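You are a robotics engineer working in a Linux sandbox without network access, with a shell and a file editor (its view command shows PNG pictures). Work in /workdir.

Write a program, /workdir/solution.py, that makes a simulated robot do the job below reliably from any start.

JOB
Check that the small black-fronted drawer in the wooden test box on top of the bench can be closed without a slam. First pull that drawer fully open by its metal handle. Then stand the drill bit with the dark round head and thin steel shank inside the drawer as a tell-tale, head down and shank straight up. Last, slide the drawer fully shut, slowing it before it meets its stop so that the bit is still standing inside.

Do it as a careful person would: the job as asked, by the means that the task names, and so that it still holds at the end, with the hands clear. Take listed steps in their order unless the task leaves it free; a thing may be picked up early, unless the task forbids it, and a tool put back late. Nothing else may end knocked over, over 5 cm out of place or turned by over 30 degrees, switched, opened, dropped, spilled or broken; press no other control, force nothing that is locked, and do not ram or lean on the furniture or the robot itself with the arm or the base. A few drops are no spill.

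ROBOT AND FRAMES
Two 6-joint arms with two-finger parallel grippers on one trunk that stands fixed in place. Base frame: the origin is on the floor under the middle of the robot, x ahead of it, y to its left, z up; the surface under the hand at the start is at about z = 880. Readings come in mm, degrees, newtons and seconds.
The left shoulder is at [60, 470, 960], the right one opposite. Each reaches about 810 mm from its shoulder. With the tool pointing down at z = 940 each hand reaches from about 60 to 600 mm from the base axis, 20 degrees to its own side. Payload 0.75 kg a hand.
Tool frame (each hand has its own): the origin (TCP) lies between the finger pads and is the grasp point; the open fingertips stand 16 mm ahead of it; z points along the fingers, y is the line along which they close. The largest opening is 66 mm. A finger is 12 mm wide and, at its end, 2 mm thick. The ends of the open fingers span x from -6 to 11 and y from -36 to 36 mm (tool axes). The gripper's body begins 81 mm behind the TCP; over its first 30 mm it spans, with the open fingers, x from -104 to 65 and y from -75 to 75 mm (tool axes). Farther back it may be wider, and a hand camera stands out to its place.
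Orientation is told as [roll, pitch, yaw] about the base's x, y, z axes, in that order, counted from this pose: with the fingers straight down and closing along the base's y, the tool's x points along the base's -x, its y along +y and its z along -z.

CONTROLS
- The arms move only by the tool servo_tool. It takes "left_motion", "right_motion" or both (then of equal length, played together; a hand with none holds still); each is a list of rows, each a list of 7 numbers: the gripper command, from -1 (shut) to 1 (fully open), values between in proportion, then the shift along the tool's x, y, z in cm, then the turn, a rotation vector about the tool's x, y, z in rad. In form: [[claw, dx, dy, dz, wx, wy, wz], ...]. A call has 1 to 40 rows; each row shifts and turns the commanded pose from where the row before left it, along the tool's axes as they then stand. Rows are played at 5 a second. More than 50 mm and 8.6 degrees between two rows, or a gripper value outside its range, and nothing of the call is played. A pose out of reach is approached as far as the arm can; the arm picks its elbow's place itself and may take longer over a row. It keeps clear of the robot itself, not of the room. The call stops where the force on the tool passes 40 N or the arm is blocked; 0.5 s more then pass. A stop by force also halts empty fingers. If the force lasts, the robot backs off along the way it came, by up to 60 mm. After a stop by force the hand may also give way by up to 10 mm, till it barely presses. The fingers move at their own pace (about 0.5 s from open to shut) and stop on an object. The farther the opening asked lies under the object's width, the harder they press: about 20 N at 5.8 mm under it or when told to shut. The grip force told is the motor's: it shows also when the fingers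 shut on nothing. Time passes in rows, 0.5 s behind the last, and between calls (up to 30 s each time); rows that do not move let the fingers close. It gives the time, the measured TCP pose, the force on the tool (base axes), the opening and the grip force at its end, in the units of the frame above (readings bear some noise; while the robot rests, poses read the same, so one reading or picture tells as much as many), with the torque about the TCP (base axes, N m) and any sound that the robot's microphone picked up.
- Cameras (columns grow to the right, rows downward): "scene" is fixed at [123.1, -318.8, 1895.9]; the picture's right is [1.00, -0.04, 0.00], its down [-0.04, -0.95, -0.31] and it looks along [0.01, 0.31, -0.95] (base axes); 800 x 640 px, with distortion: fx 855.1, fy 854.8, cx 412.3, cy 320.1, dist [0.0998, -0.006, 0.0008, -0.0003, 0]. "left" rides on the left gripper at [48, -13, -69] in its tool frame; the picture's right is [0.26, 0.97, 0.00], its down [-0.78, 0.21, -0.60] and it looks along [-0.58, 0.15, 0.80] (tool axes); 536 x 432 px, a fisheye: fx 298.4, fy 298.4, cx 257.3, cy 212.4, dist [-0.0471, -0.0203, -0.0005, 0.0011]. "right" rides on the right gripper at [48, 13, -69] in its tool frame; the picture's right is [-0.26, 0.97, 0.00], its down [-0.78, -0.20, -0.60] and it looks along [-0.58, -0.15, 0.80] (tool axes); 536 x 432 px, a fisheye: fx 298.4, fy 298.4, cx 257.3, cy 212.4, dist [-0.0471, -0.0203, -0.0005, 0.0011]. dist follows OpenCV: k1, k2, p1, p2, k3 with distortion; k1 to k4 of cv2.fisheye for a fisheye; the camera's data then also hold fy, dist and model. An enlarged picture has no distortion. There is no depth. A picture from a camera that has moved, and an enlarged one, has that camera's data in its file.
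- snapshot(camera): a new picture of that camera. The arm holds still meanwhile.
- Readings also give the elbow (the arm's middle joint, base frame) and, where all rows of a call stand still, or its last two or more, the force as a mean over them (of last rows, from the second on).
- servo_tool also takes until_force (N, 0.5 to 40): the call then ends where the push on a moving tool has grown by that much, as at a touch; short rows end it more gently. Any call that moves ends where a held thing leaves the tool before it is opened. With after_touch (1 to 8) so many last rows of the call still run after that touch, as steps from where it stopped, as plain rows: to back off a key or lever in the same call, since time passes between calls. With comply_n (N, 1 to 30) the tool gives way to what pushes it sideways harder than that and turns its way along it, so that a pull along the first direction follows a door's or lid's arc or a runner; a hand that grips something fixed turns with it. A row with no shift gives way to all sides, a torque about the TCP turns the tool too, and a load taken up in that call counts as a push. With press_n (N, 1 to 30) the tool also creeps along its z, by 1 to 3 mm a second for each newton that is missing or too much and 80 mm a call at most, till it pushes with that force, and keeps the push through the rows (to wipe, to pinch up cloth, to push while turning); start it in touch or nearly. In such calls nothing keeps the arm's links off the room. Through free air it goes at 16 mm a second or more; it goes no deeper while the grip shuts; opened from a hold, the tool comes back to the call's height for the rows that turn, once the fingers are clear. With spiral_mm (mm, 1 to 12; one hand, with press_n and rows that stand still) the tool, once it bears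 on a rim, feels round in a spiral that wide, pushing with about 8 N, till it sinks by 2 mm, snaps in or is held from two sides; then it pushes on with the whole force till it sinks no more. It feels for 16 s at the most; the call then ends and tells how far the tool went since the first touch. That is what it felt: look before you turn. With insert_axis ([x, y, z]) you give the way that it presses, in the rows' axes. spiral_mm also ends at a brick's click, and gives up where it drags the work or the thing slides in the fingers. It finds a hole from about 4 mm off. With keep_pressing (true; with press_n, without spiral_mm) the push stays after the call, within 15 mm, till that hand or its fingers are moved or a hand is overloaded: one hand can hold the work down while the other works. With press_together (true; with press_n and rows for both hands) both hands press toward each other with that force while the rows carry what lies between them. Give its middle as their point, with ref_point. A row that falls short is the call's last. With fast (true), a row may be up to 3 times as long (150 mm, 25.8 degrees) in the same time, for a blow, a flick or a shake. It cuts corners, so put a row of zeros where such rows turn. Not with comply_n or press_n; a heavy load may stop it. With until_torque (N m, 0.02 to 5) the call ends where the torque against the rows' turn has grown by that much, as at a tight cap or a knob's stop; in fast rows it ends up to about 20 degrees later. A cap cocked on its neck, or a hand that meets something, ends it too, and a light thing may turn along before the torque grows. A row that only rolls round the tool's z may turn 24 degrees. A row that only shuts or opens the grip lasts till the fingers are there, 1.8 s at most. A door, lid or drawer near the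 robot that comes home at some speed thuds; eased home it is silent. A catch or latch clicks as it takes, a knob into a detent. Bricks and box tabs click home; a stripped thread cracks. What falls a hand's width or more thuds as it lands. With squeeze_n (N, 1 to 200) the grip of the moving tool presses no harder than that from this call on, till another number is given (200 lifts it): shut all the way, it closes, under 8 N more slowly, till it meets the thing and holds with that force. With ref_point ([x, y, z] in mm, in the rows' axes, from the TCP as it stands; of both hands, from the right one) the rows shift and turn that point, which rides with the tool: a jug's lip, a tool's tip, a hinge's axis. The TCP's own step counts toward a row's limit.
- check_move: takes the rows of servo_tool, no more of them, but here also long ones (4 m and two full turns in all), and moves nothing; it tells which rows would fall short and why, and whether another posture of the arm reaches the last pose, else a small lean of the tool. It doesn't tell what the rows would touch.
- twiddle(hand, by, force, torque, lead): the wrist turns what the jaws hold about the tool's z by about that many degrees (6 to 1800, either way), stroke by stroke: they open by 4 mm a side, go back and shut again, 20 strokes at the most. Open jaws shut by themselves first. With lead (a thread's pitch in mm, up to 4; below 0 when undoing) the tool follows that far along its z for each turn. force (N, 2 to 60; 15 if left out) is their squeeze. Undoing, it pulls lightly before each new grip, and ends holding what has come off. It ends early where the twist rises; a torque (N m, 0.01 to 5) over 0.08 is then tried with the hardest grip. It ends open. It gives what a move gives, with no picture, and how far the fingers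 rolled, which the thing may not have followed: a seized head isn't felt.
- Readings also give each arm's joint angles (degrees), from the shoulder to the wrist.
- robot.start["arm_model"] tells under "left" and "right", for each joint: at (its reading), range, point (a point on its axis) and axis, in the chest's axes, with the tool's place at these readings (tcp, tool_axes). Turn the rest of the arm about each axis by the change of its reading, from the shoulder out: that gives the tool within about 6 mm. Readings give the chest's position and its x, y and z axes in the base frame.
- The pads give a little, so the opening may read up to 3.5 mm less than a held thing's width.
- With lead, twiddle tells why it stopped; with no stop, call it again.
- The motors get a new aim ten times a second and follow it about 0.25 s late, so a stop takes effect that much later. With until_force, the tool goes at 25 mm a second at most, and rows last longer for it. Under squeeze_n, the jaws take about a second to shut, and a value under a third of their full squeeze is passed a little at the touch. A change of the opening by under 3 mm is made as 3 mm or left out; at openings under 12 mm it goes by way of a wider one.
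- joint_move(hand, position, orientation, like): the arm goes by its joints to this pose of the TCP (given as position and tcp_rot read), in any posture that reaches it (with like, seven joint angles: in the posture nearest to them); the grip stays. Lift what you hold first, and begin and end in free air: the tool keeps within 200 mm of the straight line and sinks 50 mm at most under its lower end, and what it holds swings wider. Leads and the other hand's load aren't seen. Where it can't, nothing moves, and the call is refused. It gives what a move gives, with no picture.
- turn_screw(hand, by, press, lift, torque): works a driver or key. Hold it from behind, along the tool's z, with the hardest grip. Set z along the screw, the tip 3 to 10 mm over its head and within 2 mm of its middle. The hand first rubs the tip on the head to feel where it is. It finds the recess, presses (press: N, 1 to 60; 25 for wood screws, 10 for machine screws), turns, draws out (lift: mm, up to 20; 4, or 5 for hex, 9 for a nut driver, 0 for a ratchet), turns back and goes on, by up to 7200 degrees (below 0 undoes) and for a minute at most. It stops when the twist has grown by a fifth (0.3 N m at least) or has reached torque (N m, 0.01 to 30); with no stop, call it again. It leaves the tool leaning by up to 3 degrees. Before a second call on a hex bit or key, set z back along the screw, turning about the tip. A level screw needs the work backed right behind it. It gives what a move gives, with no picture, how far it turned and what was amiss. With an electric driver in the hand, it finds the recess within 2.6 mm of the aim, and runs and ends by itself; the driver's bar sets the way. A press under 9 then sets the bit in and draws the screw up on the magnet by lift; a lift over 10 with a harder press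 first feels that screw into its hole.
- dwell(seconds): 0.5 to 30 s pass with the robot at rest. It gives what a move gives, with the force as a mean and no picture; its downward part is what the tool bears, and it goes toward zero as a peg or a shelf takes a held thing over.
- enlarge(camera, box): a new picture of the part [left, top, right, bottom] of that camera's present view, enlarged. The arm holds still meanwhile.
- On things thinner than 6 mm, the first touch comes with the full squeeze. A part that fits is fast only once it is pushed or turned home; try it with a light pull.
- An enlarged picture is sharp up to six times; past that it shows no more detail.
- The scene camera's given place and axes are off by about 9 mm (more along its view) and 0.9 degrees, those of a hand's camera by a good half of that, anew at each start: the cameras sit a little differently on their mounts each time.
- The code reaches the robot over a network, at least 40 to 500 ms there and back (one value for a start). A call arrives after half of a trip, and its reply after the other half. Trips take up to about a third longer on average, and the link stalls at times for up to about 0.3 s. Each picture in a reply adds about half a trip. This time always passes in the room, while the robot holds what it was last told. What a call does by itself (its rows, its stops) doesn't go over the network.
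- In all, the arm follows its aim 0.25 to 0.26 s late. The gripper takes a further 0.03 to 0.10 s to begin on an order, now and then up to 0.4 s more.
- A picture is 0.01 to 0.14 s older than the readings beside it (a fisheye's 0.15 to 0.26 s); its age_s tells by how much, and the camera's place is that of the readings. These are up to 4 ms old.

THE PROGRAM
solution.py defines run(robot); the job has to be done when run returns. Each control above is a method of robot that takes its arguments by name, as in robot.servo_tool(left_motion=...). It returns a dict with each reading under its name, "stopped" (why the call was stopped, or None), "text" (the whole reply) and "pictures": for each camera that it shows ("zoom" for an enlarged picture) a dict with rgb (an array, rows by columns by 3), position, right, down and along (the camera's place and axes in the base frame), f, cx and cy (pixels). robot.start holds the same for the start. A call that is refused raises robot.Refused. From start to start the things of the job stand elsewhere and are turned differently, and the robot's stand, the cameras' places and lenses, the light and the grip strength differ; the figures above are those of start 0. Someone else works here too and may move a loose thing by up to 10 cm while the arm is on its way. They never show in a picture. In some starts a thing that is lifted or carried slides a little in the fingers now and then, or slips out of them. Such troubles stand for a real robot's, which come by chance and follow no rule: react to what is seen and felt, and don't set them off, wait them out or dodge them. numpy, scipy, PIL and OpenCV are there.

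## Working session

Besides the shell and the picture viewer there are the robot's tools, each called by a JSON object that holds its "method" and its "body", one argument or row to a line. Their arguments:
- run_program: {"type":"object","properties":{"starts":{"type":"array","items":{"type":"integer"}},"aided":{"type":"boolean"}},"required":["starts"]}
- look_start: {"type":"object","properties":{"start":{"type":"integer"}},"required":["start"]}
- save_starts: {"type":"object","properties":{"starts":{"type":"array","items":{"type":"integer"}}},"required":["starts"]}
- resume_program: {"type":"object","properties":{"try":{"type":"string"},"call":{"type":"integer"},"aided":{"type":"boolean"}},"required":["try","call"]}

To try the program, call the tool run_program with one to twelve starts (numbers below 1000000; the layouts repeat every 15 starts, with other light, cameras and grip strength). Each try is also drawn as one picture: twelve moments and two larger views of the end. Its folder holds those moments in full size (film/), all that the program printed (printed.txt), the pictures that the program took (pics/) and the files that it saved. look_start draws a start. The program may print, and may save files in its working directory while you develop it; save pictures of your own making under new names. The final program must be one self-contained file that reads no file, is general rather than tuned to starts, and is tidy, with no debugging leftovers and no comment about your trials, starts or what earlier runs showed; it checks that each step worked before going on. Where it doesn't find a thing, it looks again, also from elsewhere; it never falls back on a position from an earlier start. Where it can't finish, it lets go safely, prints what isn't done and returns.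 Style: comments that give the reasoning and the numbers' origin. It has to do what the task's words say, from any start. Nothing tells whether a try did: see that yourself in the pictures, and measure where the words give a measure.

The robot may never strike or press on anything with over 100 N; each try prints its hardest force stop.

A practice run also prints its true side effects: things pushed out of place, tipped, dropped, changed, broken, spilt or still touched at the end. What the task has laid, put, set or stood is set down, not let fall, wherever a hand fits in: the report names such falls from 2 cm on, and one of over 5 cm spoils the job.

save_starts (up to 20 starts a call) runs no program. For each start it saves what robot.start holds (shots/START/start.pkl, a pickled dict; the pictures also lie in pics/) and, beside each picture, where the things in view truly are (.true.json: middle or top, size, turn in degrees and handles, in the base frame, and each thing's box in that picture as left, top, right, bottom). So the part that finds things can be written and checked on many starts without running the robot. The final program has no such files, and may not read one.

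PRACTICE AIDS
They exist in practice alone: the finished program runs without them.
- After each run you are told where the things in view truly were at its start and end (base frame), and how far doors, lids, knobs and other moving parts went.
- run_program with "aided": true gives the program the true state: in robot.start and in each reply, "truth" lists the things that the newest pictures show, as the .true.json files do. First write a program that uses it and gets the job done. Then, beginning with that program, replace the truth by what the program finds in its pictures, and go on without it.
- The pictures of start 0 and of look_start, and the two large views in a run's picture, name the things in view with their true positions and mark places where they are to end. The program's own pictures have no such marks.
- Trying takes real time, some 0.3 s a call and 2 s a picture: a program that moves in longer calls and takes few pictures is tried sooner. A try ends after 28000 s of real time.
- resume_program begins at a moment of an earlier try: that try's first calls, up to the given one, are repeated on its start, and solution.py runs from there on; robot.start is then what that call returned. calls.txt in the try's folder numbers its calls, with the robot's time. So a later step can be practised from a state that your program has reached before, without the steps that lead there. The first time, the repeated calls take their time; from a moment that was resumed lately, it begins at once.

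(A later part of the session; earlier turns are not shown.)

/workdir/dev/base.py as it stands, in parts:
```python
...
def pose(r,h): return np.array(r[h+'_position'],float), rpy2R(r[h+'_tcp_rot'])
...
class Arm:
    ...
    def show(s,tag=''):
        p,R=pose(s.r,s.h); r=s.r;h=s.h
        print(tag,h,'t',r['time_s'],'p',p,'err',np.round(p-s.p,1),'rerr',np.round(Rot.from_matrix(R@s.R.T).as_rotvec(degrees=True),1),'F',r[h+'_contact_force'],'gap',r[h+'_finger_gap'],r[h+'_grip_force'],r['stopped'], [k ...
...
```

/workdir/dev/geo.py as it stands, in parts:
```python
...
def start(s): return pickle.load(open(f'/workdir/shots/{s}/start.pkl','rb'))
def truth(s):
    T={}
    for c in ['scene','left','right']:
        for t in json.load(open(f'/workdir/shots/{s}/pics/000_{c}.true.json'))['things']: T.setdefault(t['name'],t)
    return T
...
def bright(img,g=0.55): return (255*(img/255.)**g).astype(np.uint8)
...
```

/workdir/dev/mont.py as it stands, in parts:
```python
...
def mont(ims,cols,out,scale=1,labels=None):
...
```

View /workdir/view/a.png

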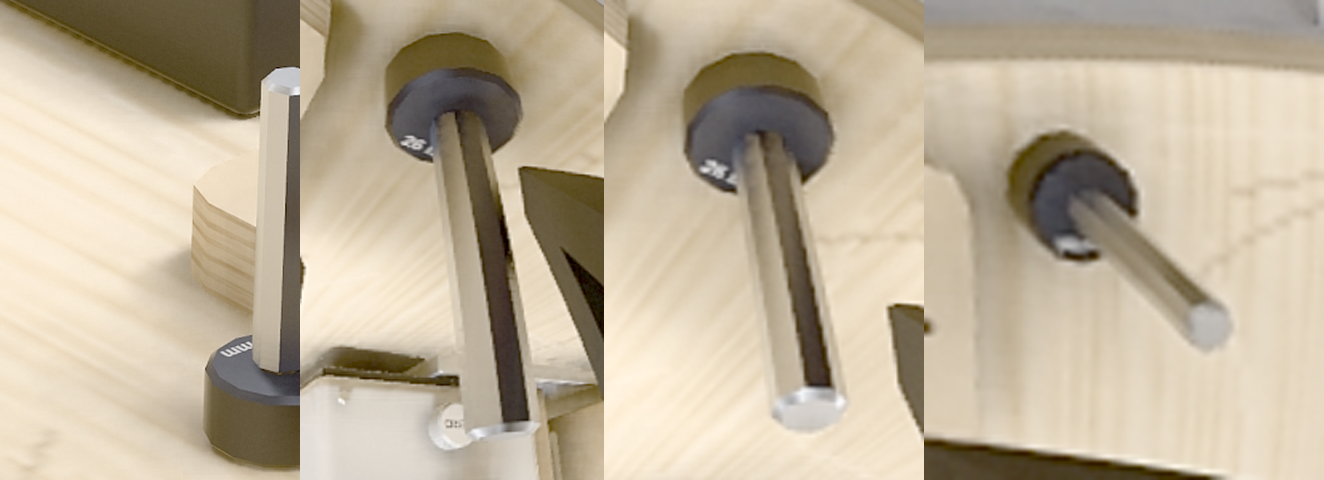

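```bash
cd /workdir; mkdir -p src; cat > src/10_vision.py <<'E'
import itertools

import cv2
import numpy as np
from scipy.spatial.transform import Rotation

# ---------------------------------------------------------------------------- measures (mm, degrees)
# The drawer's frame has its origin in the middle of the handle's bar, x into the box, y left, z up.
# The sizes of drawer, bit, fingers and bench machines were measured in camera pictures.
BENCH_Z = 880                    # given; only a first guess, every grasp is aimed by a close picture
HANDLE_Z = 68                    # the bar over the bench
FRONT_X, FRONT_Y, FRONT_Z = 34, 124.5, 49.5     # face of the black front, its half width and half height
BAR_RADIUS, LEG_Y = 4.3, 45
TRAVEL = 220                     # from shut to the runners' stop
FLOOR_Z, WALL_Z, WALL_Y = -29, 35, 94           # the tray's floor, top and inner face of its side walls
HEAD_RADIUS, HEAD_HEIGHT, SHANK_RADIUS, BIT_LENGTH = 12.9, 14, 4.9, 69
OPEN_GAP = 66
X, Y, Z = np.eye(3)


# ---------------------------------------------------------------------------- geometry
def norm(v):
    return np.linalg.norm(v, axis=-1)


def unit(v):
    return v / (norm(v)[..., None] + 1e-9)


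def turn(vector):
    return Rotation.from_rotvec(np.asarray(vector, float), degrees=True).as_matrix()


def turn_of(matrix):
    return Rotation.from_matrix(matrix).as_rotvec(degrees=True)


def angle(a, b):
    return np.degrees(np.arccos(np.clip(unit(a) @ unit(b), -1, 1)))


def swing(a, b):
    """The smallest turn that takes the direction a to b."""
    return turn(unit(np.cross(a, b)) * angle(a, b))


def grid(*ranges):
    return np.stack(np.meshgrid(*ranges, indexing="ij"), axis=-1).reshape(-1, len(ranges)).astype(float)


# ---------------------------------------------------------------------------- pictures
class View:
    """A fisheye picture with its camera's place; pixels that show nothing of the room are NaN."""

    def __init__(self, picture, eye, axes):
        self.eye, self.axes = eye, axes
        self.focal = np.array([picture["f"], picture["fy"]])
        self.centre = np.array([picture["cx"], picture["cy"]])
        self.dist = picture["dist"]
        self.image = cv2.GaussianBlur(picture["rgb"].astype(np.float32), (0, 0), 0.7)
        rows, cols = np.indices(self.image.shape[:2])
        # The lens's circle of light ends at about 55 degrees.
        self.image[np.hypot(cols - self.centre[0], rows - self.centre[1]) > 0.96 * self.focal[0]] = np.nan

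    def pixel(self, points):
        seen = (points - self.eye) @ self.axes
        side = norm(seen[..., :2]) + 1e-9
        a = np.minimum(np.arctan2(side, seen[..., 2]), 1.4)
        k, s = self.dist, a * a
        radius = a * (1 + s * (k[0] + s * (k[1] + s * (k[2] + s * k[3]))))
        return seen[..., :2] * (radius / side)[..., None] * self.focal + self.centre

    def colour(self, pixels):
        table = np.zeros((pixels.size // 2000 + 1, 1000, 2), np.float32)    # remap takes only short rows
        table.flat[:pixels.size] = pixels.ravel()
        colours = cv2.remap(self.image, table, None, cv2.INTER_LINEAR, borderValue=(np.nan,) * 3)
        return colours.reshape(-1, 3)[:pixels.size // 2].reshape(*pixels.shape[:-1], 3)

    def lightness(self, points):
        """On a log scale, so that differences do not depend on the exposure."""
        return np.log(self.colour(self.pixel(points)).mean(axis=-1) + 15)

    def hide_fingers(self, tcp, axes, gap):
        mask = np.zeros(self.image.shape[:2], np.uint8)
        for side in (-1, 1):
            outline = self.pixel(finger_points(gap, side) @ axes.T + tcp)
            cv2.fillConvexPoly(mask, cv2.convexHull(outline.astype(np.int32)), 1)
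        self.image[cv2.dilate(mask, np.ones((7, 7), np.uint8)) > 0] = np.nan


# A thing's outline is a table of samples on its edges. Each row holds a point, the edge's direction, the
# way to its lighter side, and whether that side is sure to be lighter (else any change of colour counts).
def edge(a, b, light, count, sure=True):
    a, b = np.array(a, float), np.array(b, float)
    points = a + (b - a) * ((np.arange(count) + 0.5) / count)[:, None]
    return np.hstack([points, np.tile([*unit(b - a), *light, sure], (count, 1))])


def rod(a, b, radius, eye, count, outside, sure=True):
    """The two flanks of a round rod as seen from the eye; outside is 1 for a dark rod, -1 for a light one."""
    a, b = np.array(a, float), np.array(b, float)
    along = unit(b - a)
    to_eye = eye - a - along * ((eye - a) @ along)
    near = radius / max(norm(to_eye), 1.01 * radius)
    flanks = [near * unit(to_eye) + side * np.sqrt(1 - near ** 2) * np.cross(along, unit(to_eye)) for side in (-1, 1)]
    return np.vstack([edge(a + radius * out, b + radius * out, outside * out, count, sure) for out in flanks])


def rim(height, radius, facing, eye, count, sure):
    """That part of an upright cylinder's top (facing 1) or bottom rim (-1) that bounds it as seen from the eye."""
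    a = np.linspace(0, 2 * np.pi, count, endpoint=False)
    out = np.stack([np.cos(a), np.sin(a), 0 * a], axis=1)
    points = radius * out + height * Z
    bounds = (((eye - points) * out).sum(axis=1) > 0) != (facing * (eye[2] - height) > 0)
    return np.hstack([points, np.cross(Z, out), unit(out + facing * Z), np.full((count, 1), sure)])[bounds]


def trace(view, edges, place, axes):
    """Where the edges lie in the picture for one pose or many, and the ways along and across them."""
    points, ahead, light = (edges[:, i:i + 3] @ np.swapaxes(axes, -1, -2) for i in (0, 3, 6))
    points = points + place[..., None, :]
    pixels = view.pixel(points)
    along = unit(view.pixel(points + ahead) - pixels)
    across = along[..., ::-1] * [1, -1]
    across *= np.sign((across * (view.pixel(points + light) - pixels)).sum(axis=-1))[..., None]
    return pixels, along, across


def colour_step(light, dark, sure):
    """The rise from dark to light, and the level that it has to be measured against."""
    change = light - dark
    rise = np.where(sure, change.mean(axis=-1), np.sqrt((change ** 2).mean(axis=-1)))
    return np.nan_to_num(rise), np.nan_to_num((light + dark).mean(axis=-1)) / 2 + 25


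def support(view, edges, places, axes, width, enough):
    """How well each of many poses explains the picture; faint edges count like strong ones from enough on."""
    pixels, _, across = trace(view, edges, places, axes)
    rise, level = colour_step(view.colour(pixels + width * across), view.colour(pixels - width * across), edges[:, 9] > 0)
    return np.tanh(rise / level / enough).mean(axis=-1)


def match(view, edges, place, axes, reach):
    """Looks up to reach pixels across each edge sample for the nearest clear step of colour."""
    pixels, along, across = trace(view, edges, place, axes)
    offsets = np.arange(-reach - 1.5, reach + 1.6, 0.5)
    line = pixels[:, None] + offsets[:, None] * across[:, None]
    profile = sum(view.colour(line + d * along[:, None]) for d in (-1.5, 0, 1.5)) / 3
    middle = len(offsets) // 2
    visible = np.isfinite(profile[:, middle - 4:middle + 5]).all(axis=(1, 2))
    rise, level = colour_step(profile[:, 4:], profile[:, :-4], edges[:, 9:] > 0)
    peak = (rise[:, 1:-1] >= rise[:, :-2]) & (rise[:, 1:-1] > rise[:, 2:])
    contrast = np.where(peak, (rise / level)[:, 1:-1], 0)
    offsets = offsets[3:-3]
    enough = np.where(edges[:, 9:] > 0, 0.3, 0.08)
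    best = np.argmax(np.minimum(contrast, enough) * (1 - 0.5 * (offsets / reach) ** 2), axis=1)
    n = np.arange(len(best))
    before, top, after = rise[n, best], rise[n, best + 1], rise[n, best + 2]
    found = visible & (contrast[n, best] > 0.04)        # the grain of the picture stays under 4 %
    shift = np.clip(0.25 * (before - after) / np.minimum(before - 2 * top + after, -1e-6), -0.5, 0.5)
    offset = offsets[best] + shift
    return pixels + offset[:, None] * across, across, offset, found, visible


class Fit:
    """The pose at which an outline lies on the picture's edges.

    outline(eye) gives the edges as seen from a point in the thing's own frame. The fit begins at the given pose,
    searches with one reach after the other, and is held near prior by slack (3 x mm, 3 x degrees).
    """

    def __init__(self, view, outline, place, axes, slack, reaches, prior=None):
        place0, axes0 = prior or (place, axes)
        stiffness = 1 / np.array(slack, float) ** 2
        change = np.concatenate([place - place0, turn_of(axes @ axes0.T)])
        for reach in reaches:
            edges = outline((view.eye - place) @ axes)
            target, across, _, found, _ = match(view, edges, place, axes, reach)
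            for _ in range(4):
                trials = change + np.vstack([np.zeros(6), 0.01 * np.eye(6)])
                points = edges[:, :3] @ np.swapaxes(turn(trials[:, 3:]) @ axes0, 1, 2) + place0 + trials[:, None, :3]
                misses = ((view.pixel(points) - target) * across).sum(axis=-1)
                slope = (misses[1:] - misses[0]) / 0.01
                weighted = slope * found / (1 + (misses[0] / max(0.8, reach / 4)) ** 2)
                change = change - np.linalg.solve(weighted @ slope.T + np.diag(stiffness),
                                                  weighted @ misses[0] + stiffness * change)
            place, axes = place0 + change[:3], turn(change[3:]) @ axes0
        self.place, self.axes = place, axes
        self.edges = outline((view.eye - place) @ axes)
        _, _, offset, found, self.visible = match(view, self.edges, place, axes, 3)
        self.hits = found & (np.abs(offset) < 1.5)

    def share(self, part=slice(None), least=1):
        """The share of a part's visible samples that lie on an edge; at least so many are asked for."""
        return self.hits[part].sum() / max(self.visible[part].sum(), least)


def best_apart(places, scores, spacing, count):
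    """The numbers of the best scores whose places lie apart."""
    picks, scores = [], scores.copy()
    while len(picks) < count and np.isfinite(scores.max()):
        picks.append(np.argmax(scores))
        scores[norm(places - places[picks[-1]]) < spacing] = -np.inf
    return picks


# ---------------------------------------------------------------------------- the fingers
def finger_points(gap, side):
    """Points on the edges of a finger, from the corners of its tip to those of its root (tool axes)."""
    tips = np.array([(9.2, 0.3, 16), (-1.1, 0.3, 16)])
    roots = np.array([(-27, 7, -58), (21, 27, -45), (36, 25, -50), (36, 5, -50), (30, 45, -65)])
    lines = tips[:, None, None] + np.linspace(0, 1, 8)[:, None] * (roots[None, :, None] - tips[:, None, None])
    return (lines.reshape(-1, 3) + [0, gap / 2, 0]) * [1, side, 1]


def find_fingers(view):
    """Fits the open black fingers in a view whose camera is given in tool axes."""
    edges = []
    for side in (-1, 1):
        y = side * (OPEN_GAP / 2 + 0.3)
        near, far = (9.2, y, 16), (-1.1, y, 16)
        edges += [edge(near, far, Z, 6), edge(far, (-18.9, y + side * 4.7, -35), -X, 14),
                  edge(near, (16.4, y + side * 16.2, -20), X, 14)]
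    edges = np.vstack(edges)
    shifts = grid(*[np.arange(-14, 15, 2)] * 3)         # the mount is off by up to about 12 mm
    best = shifts[np.argmax(support(view, edges[::2], shifts, np.eye(3), 4, 0.8))]
    return Fit(view, lambda eye: edges, best, np.eye(3), [4, 4, 5, 0.4, 0.4, 0.4], (6, 3, 3), (np.zeros(3), np.eye(3)))


# ---------------------------------------------------------------------------- the drawer's front
def front_outline(eye):
    """The black front within its lighter surroundings, and the bright handle before it."""
    x, y, z = FRONT_X, FRONT_Y, FRONT_Z
    edges = [edge((x, 4 - y, s * z), (x, y - 4, s * z), s * Z, 30) for s in (-1, 1)]
    edges += [edge((x, s * y, 4 - z), (x, s * y, z - 4), s * Y, 14) for s in (-1, 1)]
    edges += [rod((0, 10 - LEG_Y, 0), (0, LEG_Y - 10, 0), BAR_RADIUS, eye, 12, -1)]
    edges += [rod((10, s * LEG_Y, 0), (x - 6, s * LEG_Y, 0), BAR_RADIUS, eye, 4, -1) for s in (-1, 1)]
    return np.vstack(edges)


def fit_front(view, place, axes, slack, reaches):
    fit = Fit(view, front_outline, place, axes, slack, reaches)
    panel = fit.edges[:, 0] > FRONT_X - 1
    return fit if fit.share(panel, 36) > 0.7 and fit.share(~panel, 16) > 0.4 else None


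def find_front(view, places, yaws):
    """Tries the places for a dark panel of the front's size, and fits front and handle at the best."""
    border = [(y, s * FRONT_Z, 0, s) for y in np.linspace(-100, 100, 6) for s in (-1, 1)]
    border = np.array(border + [(s * FRONT_Y, z, s, 0) for z in (-25, 25) for s in (-1, 1)])
    points, out = np.insert(border[:, :2], 0, FRONT_X, axis=1), np.insert(border[:, 2:], 0, 0, axis=1)
    scores = []
    for yaw in yaws:
        light, dark = (view.lightness((points + d * out) @ turn(yaw * Z).T + places[:, None]) for d in (14, -12))
        scores.append(np.nan_to_num(np.clip(light - dark, -1, 1), nan=0.2).mean(axis=1))
    fits = [fit_front(view, places[i], turn(yaws[np.argmax(scores, axis=0)[i]] * Z), [25, 25, 25, 4, 4, 6], (16, 8, 4, 3))
            for i in best_apart(places, np.max(scores, axis=0), 20, 6)]
    return max(filter(None, fits), key=lambda fit: fit.hits.sum(), default=None)


# ---------------------------------------------------------------------------- the bit
# Its frame has the origin in the middle of the head, and z along the shank.
FOOT = HEAD_HEIGHT / 2
TIP = BIT_LENGTH - FOOT


def head_outline(eye):
    edges = np.vstack([rod(-FOOT * Z, (FOOT - 1) * Z, HEAD_RADIUS, eye, 3, 1),
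                       rim(-FOOT, HEAD_RADIUS - 0.2, -1, eye, 32, True), rim(FOOT - 0.5, HEAD_RADIUS - 0.2, 1, eye, 32, True)])
    # The shank stands before a part of the head's rim, or behind it.
    off_shank = np.abs(edges[:, :3] @ unit(np.cross(Z, eye))) > SHANK_RADIUS + 1.5
    return edges[off_shank | (edges[:, 2] < 0)]


def shank_outline(eye):
    """The steel mirrors the room, so it may be lighter or darker than what lies behind it."""
    return np.vstack([rod((FOOT + 4) * Z, (TIP - 3) * Z, SHANK_RADIUS, eye, 14, 1, False),
                      rim(TIP - 0.5, SHANK_RADIUS - 0.3, 1, eye, 14, False)])


def bit_outline(eye):
    return np.vstack([head_outline(eye), shank_outline(eye)])


def fit_bit(view, place, axis):
    """Fits the head near the place, then swings the shank up to 15 degrees off the axis to where both flanks show."""
    axes = swing(Z, axis)
    size = view.focal[0] * HEAD_RADIUS / norm(place - view.eye)
    head = Fit(view, head_outline, place, axes, [15, 15, 15, 3, 3, 3], (round(size * 0.6) + 2, round(size * 0.2) + 2, 3))
    leans = grid(*[np.arange(-15, 15.1, 1.0)] * 2, [0])
    trials = axes @ turn(leans)
    scores = support(view, shank_outline((view.eye - head.place) @ axes), head.place, trials, 1.2, 0.08)
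    best = trials[np.argmax(scores - 0.05 * (norm(leans) / 15) ** 2)]
    return Fit(view, bit_outline, head.place, best, [10, 10, 10, 3, 3, 3], (2, 2))


def dark_spots(view, places, count):
    """Those of the places that look most like a dark spot of the head's size with light all round it."""
    sight = unit(places - view.eye)
    side = unit(np.cross(sight, view.axes[:, 1]))
    a = np.linspace(0, 2 * np.pi, 12, endpoint=False)[:, None]
    circle = np.cos(a) * side[:, None] + np.sin(a) * np.cross(sight, side)[:, None]
    inner = np.nan_to_num(view.lightness(places[:, None] + 7 * circle), nan=6)
    outer = np.nan_to_num(view.lightness(places[:, None] + 21 * circle), nan=0)
    # A third of either ring may fall on the shank, or on something dark close by.
    inner, outer = np.sort(inner, axis=1)[:, :8], np.sort(outer, axis=1)[:, 4:]
    scores = (outer[:, 0] + outer.mean(axis=1) - inner[:, -1] - inner.mean(axis=1)) / 2
    return [places[i] for i in best_apart(places, scores, 25, count) if scores[i] > 0.35]


E
cat > dev/tb.py <<'E'
import sys,time; sys.path.insert(0,'/workdir/dev')
from geo import *
exec(open('/workdir/src/10_vision.py').read())
def cam(pic): return np.array(pic['position'],float),np.array([pic['right'],pic['down'],pic['along']],float).T
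def calib(st,h,pics):
    P,R=pose(st,h);e,A=cam(st['pictures'][h]);e,A=R.T@(e-P),R.T@A
    v=View(dict(pics[0],rgb=np.max([p['rgb'] for p in pics],0)),e,A);f=find_fingers(v)
    return (e,A,f.axes.T@(e-f.place),f.axes.T@A),f
def hv(pic,c,gap):
    e,A=cam(pic);R=A@c[1].T;P=e-R@c[0];v=View(pic,P+R@c[2],R@c[3]);v.hide_fingers(P,R,gap);v.P,v.R=P,R;return v
def over(v,pic,fits,s=3,half=None):
    img=cv2.resize(bright(pic['rgb'],.7),None,fx=s,fy=s,interpolation=cv2.INTER_CUBIC)
    for f in fits:
        u=v.pixel(f.edges[:,:3]@f.axes.T+f.place)
        for p,h,vis in zip((u+.5)*s-.5,f.hits,f.visible): cv2.circle(img,tuple(np.round(p).astype(int).tolist()),1,(0,255,0) if h else (255,0,0) if vis else (0,0,255),-1)
    if half:
        c=(u.min(0)+u.max(0))/2*s;h=max(half,(u.max(0)-u.min(0)).max()*s*.6)
        img=cv2.resize(cv2.getRectSubPix(img,(int(2*h),int(2*h)),tuple(c.tolist())),(2*half,2*half),interpolation=cv2.INTER_AREA)
    return img
if __name__=='__main__':
    np.set_printoptions(suppress=True,precision=1,linewidth=200)
    ims=[];lab=[]
    for s in range(60):
        st=start(s);pic=st['pictures']['right'];c,f=calib(st,'right',[pic]);v=hv(pic,c,66)
        B=np.array(truth(s)['26 mm cup bit']['centre']);B[2]=887
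        vis=np.isfinite(v.lightness(B));t0=time.time()
        sp=dark_spots(v,grid(np.arange(200,560,5),np.arange(-560,100,5),[887]),5)
        out=[]
        for p in sp:
            b=fit_bit(v,p,Z);hd=b.edges[:,9]>0
            good=norm(b.place-B)<45
            out.append('%s h%.2f/%d s%.2f/%d'%('*' if good else '',b.share(hd),b.visible[hd].sum(),b.share(~hd),b.visible[~hd].sum())+(' %s %s'%(b.place-B,b.axes[:,2]*57.3) if good else ''))
            if good or b.share(hd,20)>.7: ims.append(over(v,pic,[b],4,100));lab.append('%d%s'%(s,'*'*int(good)))
        print(s,'cal %.2f'%f.share(),vis,'%.1fs'%(time.time()-t0),' | '.join(out))
    mont(ims,8,'view/a.png',1,lab)
E
python3 dev/tb.py
```

```text
0 cal 0.96 True 0.2s  h0.64/33 s0.69/36 | * h1.00/33 s0.97/36 [ -5.1 -20.1 -10.8] [ 3.  -0.6 57.2] |  h0.67/33 s0.46/35 |  h0.27/22 s0.40/35 |  h0.24/33 s0.29/35
1 cal 0.99 True 0.2s  h0.79/33 s0.57/35 | * h1.00/32 s0.86/35 [ 17.7 -13.7  -6.7] [-5.   7.5 56.6] |  h0.61/33 s0.49/35 |  h0.58/33 s0.72/36 |  h0.56/32 s0.34/35
2 cal 0.91 True 0.2s * h1.00/33 s0.89/35 [  9.4  14.6 -14.6] [-2.1 -1.  57.3] |  h0.50/30 s0.40/35 |  h0.30/33 s0.43/35 |  h0.48/33 s0.20/35 |  h0.50/32 s0.60/35
3 cal 1.00 True 0.2s  h0.78/32 s0.63/35 | * h1.00/33 s0.74/35 [ 1.7  7.4 -2.2] [-6.9  2.1 56.8] |  h0.56/32 s0.37/35 |  h0.53/32 s0.46/35 |  h0.22/32 s0.17/35
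4 cal 0.94 True 0.2s * h1.00/33 s0.97/35 [18.4 -3.9 -6.9] [-8.8  2.3 56.6] |  h0.67/33 s0.54/35 |  h0.47/32 s0.31/35 |  h0.58/33 s0.40/35 |  h0.70/33 s0.61/36
5 cal 0.91 True 0.2s  h0.55/33 s0.71/35 | * h1.00/33 s0.97/35 [ 9.4 -5.7 -5.8] [ 0.   0.4 57.3] |  h0.41/32 s0.34/35 |  h0.45/29 s0.20/35 |  h0.61/33 s0.69/35
6 cal 0.91 False 0.2s  h0.58/33 s0.60/35 |  h0.58/33 s0.26/35 |  h0.59/32 s0.46/35 |  h0.52/33 s0.40/35 |  h0.33/33 s0.89/36
7 cal 0.94 True 0.2s  h0.47/32 s0.66/35 | * h1.00/32 s0.80/35 [-6.8 20.7 -7.6] [-0.3 -3.6 57.2] |  h0.61/33 s0.43/35 |  h0.62/32 s0.43/35 |  h0.55/33 s0.97/35
8 cal 0.90 True 0.2s  h0.85/33 s0.66/35 |  h0.59/32 s0.51/35 |  h0.73/33 s0.49/35 |  h0.53/32 s0.37/35 |  h0.67/18 s0.78/23
9 cal 0.94 True 0.2s  h0.67/33 s0.54/35 | * h1.00/33 s0.94/35 [ -8.6 -11.4  -9.7] [-0.1 -1.6 57.3] |  h0.56/32 s0.40/35 |  h0.61/33 s0.54/35 |  h0.56/27 s0.62/16
10 cal 0.91 True 0.2s  h0.56/32 s0.69/35 | * h1.00/23 s0.64/11 [ 12.6 -12.    4.1] [-10.1   9.3  55.6] |  h0.58/33 s0.46/35 |  h0.62/32 s0.51/35 |  h0.36/33 s0.37/35
11 cal 0.94 True 0.3s * h1.00/33 s0.89/35 [ 12.1 -20.2  -3.6] [-1.9  8.4 56.7] |  h0.55/22 s0.46/35 |  h0.15/33 s0.71/35 |  h0.12/33 s0.74/35 |  h0.25/32 s0.23/35
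12 cal 0.97 True 0.3s  h0.78/32 s0.46/35 | * h1.00/32 s0.97/31 [ 11.1  -9.4 -13. ] [-1.8 -2.2 57.2] |  h0.48/33 s0.31/35 |  h0.55/33 s0.47/36 |  h0.28/32 s0.14/35
13 cal 0.99 True 0.3s * h1.00/26 s1.00/18 [ 0.6  8.2 -2.1] [-12.1  -7.4  55.5] |  h0.48/33 s0.26/35 |  h0.30/33 s0.32/31 |  h0.41/32 s0.11/27 |  h0.33/33 s0.16/31
14 cal 0.97 True 0.3s * h1.00/33 s0.92/36 [ -8.3  -7.8 -16.1] [ 2.6  3.3 57.1] |  h0.24/33 s0.40/35 |  h0.52/33 s0.74/27 |  h0.30/33 s0.43/35 |  h0.44/32 s0.53/34
15 cal 0.90 True 0.2s * h1.00/32 s0.97/35 [ -5.7 -22.9  -8.4] [ 3.4 -1.6 57.2] |  h0.50/32 s0.51/35 |  h0.70/33 s0.54/35 |  h0.55/33 s0.40/35 |  h0.61/33 s0.83/35
16 cal 0.94 True 0.3s  h0.70/33 s0.57/35 | * h1.00/33 s0.75/36 [ 17.9 -19.2 -12.9] [-8.3  5.7 56.4] |  h0.84/32 s0.51/35 |  h0.52/33 s0.46/35 |  h0.55/33 s0.43/35
17 cal 1.00 True 0.2s * h1.00/32 s1.00/35 [  8.6  16.6 -12.7] [-2.5 -1.3 57.2] |  h0.47/32 s0.34/35 |  h0.40/20 s0.42/24 |  h0.52/33 s0.23/35 |  h0.19/32 s0.23/35
18 cal 0.99 True 0.3s  h0.81/32 s0.57/35 | * h1.00/32 s0.94/35 [ 2.5  7.9 -3. ] [-1.1 -0.6 57.3] |  h0.31/32 s0.20/35 |  h0.33/33 s0.20/35 |  h0.47/32 s0.37/35
19 cal 0.96 True 0.3s * h1.00/33 s0.94/36 [13.3 -2.8 -6.4] [-9.1  0.1 56.6] |  h0.45/33 s0.23/35 |  h0.47/32 s0.66/35 |  h0.15/33 s0.80/35 |  h0.39/33 s0.29/35
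20 cal 0.91 True 0.2s  h0.48/33 s0.72/36 | * h1.00/32 s0.97/35 [ 9.9 -7.6 -7.7] [-7.4  3.  56.7] |  h0.33/33 s0.57/35 |  h0.39/33 s0.31/35 |  h0.44/32 s0.92/36
21 cal 0.84 True 0.3s  h0.58/33 s0.63/35 |  h0.58/33 s0.40/35 | * h1.00/17 s0.38/8 [ 1.7 -4.2 -2.6] [-14.8 -11.1  54.2] |  h0.91/33 s0.58/36 |  h0.58/33 s0.34/35
22 cal 0.90 True 0.2s  h0.56/32 s0.54/35 | * h1.00/32 s0.77/35 [-5.  20.7 -8.7] [-0.3 -3.9 57.2] |  h0.66/32 s0.49/35 |  h0.50/32 s0.46/35 |  h0.53/32 s0.97/35
23 cal 0.91 False 0.3s  h0.58/33 s0.47/36 |  h0.56/32 s0.40/35 |  h0.73/33 s0.51/35 |  h0.44/32 s0.54/35 |  h0.39/33 s0.97/35
24 cal 0.94 True 0.3s  h0.52/33 s0.54/35 | * h1.00/33 s0.86/28 [ -8.5 -13.3 -11.1] [-3.3  7.8 56.7] |  h0.85/33 s0.43/35 |  h0.55/33 s0.49/35 |  h0.59/32 s0.51/35
25 cal 0.93 True 0.3s  h0.66/32 s0.71/35 |  h0.56/32 s0.40/35 | * h1.00/21 s1.00/5 [11.6 -9.8  5.7] [-13.1  10.7  54.7] |  h0.48/33 s0.54/35 |  h0.81/32 s1.00/35
26 cal 0.91 True 0.3s  h0.58/33 s0.54/35 |  h0.55/33 s0.40/35 | * h1.00/33 s1.00/35 [ 16.2 -24.2  -4.7] [-1.2 -0.  57.3] |  h0.45/33 s0.43/35 |  h0.34/32 s0.31/35
27 cal 0.99 True 0.3s  h0.64/33 s0.54/35 | * h1.00/32 s0.97/35 [ 7.4 -4.8 -9.5] [-1.7 -1.9 57.2] |  h0.53/32 s0.40/35 |  h0.76/33 s0.49/35 |  h0.64/33 s0.29/35
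28 cal 0.94 True 0.3s * h1.00/33 s0.94/35 [ 2.5  9.3 -6.1] [-7.3 -0.3 56.8] |  h0.69/32 s0.57/35 |  h0.48/33 s0.83/35 |  h0.45/33 s0.46/35 |  h0.36/33 s0.60/35
29 cal 0.91 True 0.3s * h1.00/33 s0.89/36 [ -8.8 -11.  -18.4] [ 2.3  2.9 57.2] |  h0.56/32 s0.71/35 |  h0.56/32 s0.84/32 |  h0.45/33 s0.40/35 |  h0.30/33 s0.46/35
30 cal 0.97 True 0.3s * h1.00/33 s1.00/35 [ -4.5 -21.6  -9.4] [ 3.2 -1.6 57.2] |  h0.67/33 s0.54/35 |  h0.47/32 s0.54/35 |  h0.67/33 s0.60/35 |  h0.34/32 s0.22/36
31 cal 0.99 True 0.3s  h0.78/32 s0.54/35 | * h1.00/32 s0.86/35 [ 17.1 -14.1  -7.3] [-4.8  6.9 56.7] |  h0.82/33 s0.44/36 |  h0.45/33 s0.36/36 |  h0.33/33 s0.31/35
32 cal 0.93 True 0.2s * h1.00/32 s1.00/35 [  6.3  15.7 -11.5] [-3.  -1.4 57.2] |  h0.33/33 s0.29/35 |  h0.24/33 s0.31/35 |  h0.47/32 s0.63/35 |  h0.45/33 s0.17/35
33 cal 0.93 True 0.2s  h0.75/32 s0.60/35 | * h1.00/33 s0.97/35 [ 2.8  8.1 -2.9] [-0.3 -1.  57.3] |  h0.36/33 s0.29/35 |  h0.39/33 s0.31/35 |  h0.37/27 s0.03/33
34 cal 0.94 True 0.2s * h1.00/32 s0.97/35 [18.1 -3.6 -7.1] [-8.8  1.9 56.6] |  h0.53/32 s0.49/35 |  h0.79/33 s0.58/36 |  h0.36/33 s0.54/35 |  h0.50/32 s0.74/35
35 cal 0.93 True 0.2s * h1.00/32 s0.97/35 [ 7.9 -4.6 -4.2] [-7.8  1.3 56.8] |  h0.58/33 s0.60/35 |  h0.42/33 s0.49/35 |  h0.52/33 s0.97/35 |  h0.70/33 s0.97/35
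36 cal 0.99 False 0.2s  h0.55/33 s0.69/35 |  h0.70/33 s0.43/35 |  h0.55/33 s0.23/35 |  h0.58/33 s0.57/35 |  h0.33/33 s0.23/35
37 cal 0.85 True 0.2s  h0.47/32 s0.60/35 | * h1.00/32 s0.86/35 [ -6.4  19.9 -10.4] [-0.5 -3.5 57.2] |  h0.55/33 s0.49/35 |  h0.39/33 s0.40/35 |  h0.52/33 s0.89/35
38 cal 0.97 True 0.2s  h0.79/33 s0.57/35 |  h0.52/33 s0.31/35 |  h0.53/32 s0.54/35 |  h0.42/33 s0.49/35 |  h0.48/33 s0.34/35
39 cal 0.99 True 0.2s  h0.67/33 s0.46/35 | * h1.00/33 s0.97/35 [-10.1 -18.1 -15.7] [-2.   5.3 57. ] |  h0.45/33 s0.56/36 |  h0.45/33 s0.46/35 |  h0.66/32 s0.40/35
40 cal 0.87 True 0.2s  h0.70/33 s0.57/35 | * h1.00/32 s0.89/35 [ 17.1 -12.8  -0.5] [-8.   5.2 56.5] |  h0.61/33 s0.37/35 |  h0.70/33 s0.49/35 |  h0.42/33 s0.31/35
41 cal 0.97 True 0.2s  h0.64/33 s0.60/35 | * h1.00/33 s0.97/35 [ 16.2 -19.8   0.6] [-1.6  0.4 57.3] |  h0.61/33 s0.49/35 |  h0.78/32 s0.54/35 |  h0.39/33 s0.71/35
42 cal 0.99 True 0.2s  h0.91/33 s0.58/36 | * h1.00/33 s0.93/27 [ 10.6  -6.  -10.2] [-6.2 10.6 56. ] |  h0.70/33 s0.51/35 |  h0.61/33 s0.40/35 |  h0.24/33 s0.20/35
43 cal 0.96 True 0.2s * h1.00/33 s1.00/36 [ 1.3  8.  -6. ] [-7.1  0.4 56.9] |  h0.45/33 s0.40/35 |  h0.45/33 s0.40/35 |  h0.52/33 s0.40/35 |  h0.27/33 s0.00/35
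44 cal 0.88 True 0.2s * h1.00/33 s0.92/24 [ -9.6 -12.9 -16.9] [ 3.  14.4 55.4] |  h0.58/33 s0.74/35 |  h0.72/18 s0.62/34 |  h0.25/32 s0.29/35 |  h0.47/32 s0.29/35
45 cal 0.87 True 0.2s  h0.61/33 s0.63/35 |  h0.56/32 s0.46/35 | * h1.00/33 s0.94/35 [ -5.8 -23.1  -8.4] [ 2.7 -0.3 57.2] |  h0.33/33 s0.23/35 |  h0.42/33 s0.33/30
46 cal 0.99 True 0.2s * h1.00/32 s0.89/35 [ 17.6 -14.   -8.5] [-5.   7.1 56.6] |  h0.72/32 s0.46/35 |  h0.55/33 s0.49/35 |  h0.70/33 s0.57/35 |  h0.44/32 s0.40/35
47 cal 0.97 True 0.2s * h1.00/32 s0.94/35 [ 11.   18.6 -15.2] [-7.1 -2.2 56.8] |  h0.29/24 s0.34/35 |  h0.56/32 s0.34/35 |  h0.50/32 s0.46/35 |  h0.53/32 s0.54/35
48 cal 0.90 True 0.2s  h0.45/33 s0.77/35 | * h1.00/32 s0.89/36 [ 6.1  7.9 -5.8] [-6.   3.6 56.9] |  h0.61/33 s0.43/35 |  h0.59/22 s0.49/35 |  h0.18/33 s0.49/35
49 cal 0.96 True 0.2s * h1.00/33 s0.92/36 [15.2 -1.  -4.2] [-9.2  1.9 56.5] |  h0.47/32 s0.49/35 |  h0.39/33 s0.31/35 |  h0.66/32 s0.78/36 |  h0.48/33 s0.51/35
50 cal 0.91 True 0.2s * h1.00/33 s0.94/35 [12.  -5.1 -9.3] [-7.6  1.4 56.8] |  h0.64/33 s0.49/35 |  h0.42/33 s0.31/35 |  h0.39/33 s0.46/35 |  h0.39/33 s0.80/35
51 cal 0.96 False 0.2s  h0.52/33 s0.54/35 |  h0.56/32 s0.43/35 |  h0.55/33 s0.54/35 |  h0.31/32 s0.31/35 |  h0.30/33 s0.40/35
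52 cal 0.99 True 0.2s  h0.67/33 s0.57/35 |  h0.76/33 s0.34/35 |  h0.67/33 s0.49/35 | * h1.00/33 s0.89/35 [-7.5 20.3 -8.3] [-0.5 -4.4 57.1] |  h0.31/32 s0.43/35
53 cal 0.90 False 0.2s  h0.70/33 s0.51/35 |  h0.56/32 s0.46/35 |  h0.47/32 s0.49/35 |  h0.56/32 s0.66/35 |  h0.48/33 s0.80/35
54 cal 0.91 True 0.2s * h1.00/32 s0.94/35 [ -9.6 -12.8 -14. ] [-0.2 -2.4 57.2] |  h0.64/33 s0.49/35 |  h0.64/33 s0.66/35 |  h0.53/32 s0.66/35 |  h0.39/33 s0.49/35
55 cal 0.96 True 0.2s  h0.79/33 s0.60/35 |  h0.64/33 s0.46/35 | * h1.00/33 s1.00/35 [ 17.3 -10.8   2.9] [-8.9  5.1 56.4] |  h0.50/32 s0.46/35 |  h0.53/32 s0.29/35
56 cal 0.88 True 0.2s  h0.58/33 s0.54/35 | * h1.00/33 s0.94/35 [ 17.1 -23.4  -3.8] [-1.4 -0.2 57.3] |  h0.76/33 s0.40/35 |  h0.64/33 s0.51/35 |  h0.67/33 s0.75/36
57 cal 0.94 True 0.2s  h0.76/33 s0.57/35 | * h1.00/32 s0.94/35 [  8.5  -8.2 -11.1] [-1.7 -2.7 57.2] |  h0.58/33 s0.49/35 |  h0.62/32 s0.49/35 |  h0.64/33 s0.49/35
58 cal 0.96 True 0.2s * h1.00/33 s0.66/35 [ 3.4  9.7 -6.1] [-7.5 -1.6 56.8] |  h0.45/33 s0.49/35 |  h0.36/33 s0.49/35 |  h0.41/29 s0.49/35 |  h0.24/33 s0.29/35
59 cal 0.99 True 0.2s  h0.69/32 s0.66/35 |  h0.55/33 s0.43/35 | * h1.00/32 s0.60/35 [ -5.9 -22.  -27.1] [-2.7  7.1 56.8] |  h0.24/33 s0.31/35 |  h0.31/32 s0.26/35
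```

```bash
cd /workdir; df -h . | tail -1; ls runs/004_start7 runs/004_start7/pics | head -20; python3 - <<'E'
import sys; sys.path.insert(0,'/workdir/dev')
from geo import *
st=start(0); print({k:(v if k!='rgb' else 0) for k,v in st['pictures']['right'].items()})
print([k for k in st])
for s in range(15):
    T={}
    for k in range(4):
        for n,t in truth(s+15*k).items(): T.setdefault(n,t)
    H=np.array(T['test drawer']['handles'][0]);st=start(s)
    p=T.get('blank plaque');b=T['26 mm cup bit']
    print(s,H[:2],'bit',np.array(b['centre'][:2])-H[:2],'plq',p and (np.array(p['centre'][:2])-H[:2],p['yaw'],p['size']),'L',st['left_position'],'R',st['right_position'])
print(T['test drawer'])
for n in ['grooved carcass','white divider','cable hole sample','mortised block','cable sleeve','tenon test piece','crimping press lever']:
    for s in range(60):
        t=truth(s)
        if n in t: print(n,np.array(t[n]['centre'])-t['test drawer']['handles'][0],t[n].get('size'));break
E
```

```text
/dev/vda        252G  1.8G   80G   3% /
runs/004_start7:
calls.txt
film
film.png
log.pkl
pics
printed.txt
solution.py

runs/004_start7/pics:
000_left.json
000_left.png
000_right.json
000_right.png
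000_scene.json
000_scene.png
002_right.json
002_right.png
004_left.json
004_left.png
{'position': array([ 215.8, -108.8, 1166.2]), 'right': array([ 0.2559,  0.9666, -0.0101]), 'down': array([ 0.7775, -0.1996,  0.5964]), 'along': array([ 0.5745, -0.1605, -0.8027]), 'f': 298.4, 'cx': 257.3, 'cy': 212.4, 'fy': 298.4, 'dist': array([-0.0471, -0.0203, -0.0005,  0.0011]), 'model': 'fisheye', 'age_s': 0.175, 'rgb': 0}
['stopped', 'text', 'time_s', 'left_position', 'left_tcp_rot', 'left_contact_force', 'left_torque', 'left_finger_gap', 'left_grip_force', 'left_joint angles', 'left_elbow', 'right_position', 'right_tcp_rot', 'right_contact_force', 'right_torque', 'right_finger_gap', 'right_grip_force', 'right_joint angles', 'right_elbow', 'chest position', 'chest axes', 'pictures', 'arm_model']
0 [368. 110.] bit [ -77. -376.] plq (array([ -79., -545.]), -90.0, [100.0, 70.0, 18.0]) L [268.5, 109.1, 1088.7] R [263.9, -120.4, 1095.9]
1 [368. 160.] bit [-107. -488.] plq (array([ -79., -602.]), -90.0, [100.0, 70.0, 18.0]) L [289.4, 750.5, 1071.2] R [278.0, -82.6, 1067.8]
2 [468. 160.] bit [  13. -165.] plq (array([ -79., -369.]), -90.0, [100.0, 70.0, 18.0]) L [297.5, 294.0, 1116.2] R [290.1, -11.5, 1066.4]
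3 [418. 160.] bit [ -89. -236.] plq (array([ -79., -324.]), -90.0, [100.0, 70.0, 18.0]) L [291.0, 202.0, 1136.0] R [285.7, -49.1, 1067.0]
4 [468.  60.] bit [ -77. -178.] plq (array([ -79., -279.]), -90.0, [100.0, 70.0, 18.0]) L [318.1, 154.2, 1067.6] R [272.6, -99.1, 1067.6]
5 [418. 110.] bit [ -33. -184.] plq (array([ -79., -404.]), -90.0, [100.0, 70.0, 18.0]) L [290.3, 202.3, 1102.8] R [282.7, -66.1, 1089.2]
6 [368. 160.] bit [  -9. -357.] plq None L [346.9, 233.7, 1069.1] R [288.8, -25.5, 1066.5]
7 [368. 160.] bit [-101. -291.] plq (array([ -79., -368.]), -90.0, [100.0, 70.0, 18.0]) L [292.0, 200.6, 1115.3] R [289.7, -9.2, 1066.9]
8 [368. 160.] bit [  33. -343.] plq (array([ -79., -486.]), -90.0, [100.0, 70.0, 18.0]) L [333.4, 250.0, 1069.1] R [285.0, -55.5, 1066.9]
9 [368. 160.] bit [ -43. -485.] plq (array([ -79., -583.]), -90.0, [100.0, 70.0, 18.0]) L [288.7, 747.1, 1061.3] R [270.7, -103.9, 1101.9]
10 [368. 110.] bit [  -7. -259.] plq (array([ -79., -516.]), -90.0, [100.0, 70.0, 18.0]) L [288.9, 201.7, 1101.0] R [285.9, -50.4, 1067.4]
11 [368. 110.] bit [ -89. -396.] plq (array([ -79., -621.]), -90.0, [100.0, 70.0, 18.0]) L [268.7, 108.9, 1068.8] R [320.0, -152.7, 1069.1]
12 [368. 160.] bit [ -60. -416.] plq (array([ -79., -567.]), -90.0, [100.0, 70.0, 18.0]) L [288.7, 202.8, 1103.4] R [282.6, -64.0, 1067.6]
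13 [468.  60.] bit [-103. -149.] plq (array([ -79., -341.]), -90.0, [100.0, 70.0, 18.0]) L [319.1, 150.9, 1068.0] R [321.5, -149.3, 1068.7]
14 [368. 110.] bit [-111. -530.] plq (array([ -79., -635.]), -90.0, [100.0, 70.0, 18.0]) L [342.8, 693.6, 1063.0] R [311.5, -168.3, 1068.7]
{'name': 'test drawer', 'centre': [523.0, 110.0, 937.0], 'handles': [[368.0, 110.0, 948.0]], 'moves': 'slides', 'axis': [-1.0, 0.0, 0.0], 'now': 0.0, 'shut_open': [0.0, 220.0], 'box': [408, 212, 526, 329]}
grooved carcass [  2. 342. -21.] [180.0, 140.0, 95.0]
white divider [  2. 532. -61.] [147.0, 120.0, 15.0]
cable hole sample [202. 542. -58.] [100.0, 100.0, 21.0]
mortised block [222. 322. -49.] [120.0, 80.0, 39.0]
cable sleeve [172. 432. -54.] [40.0, 40.0, 28.0]
tenon test piece [262. 432. -23.] [50.0, 15.0, 90.0]
crimping press lever [369. 400. 172.] None
```

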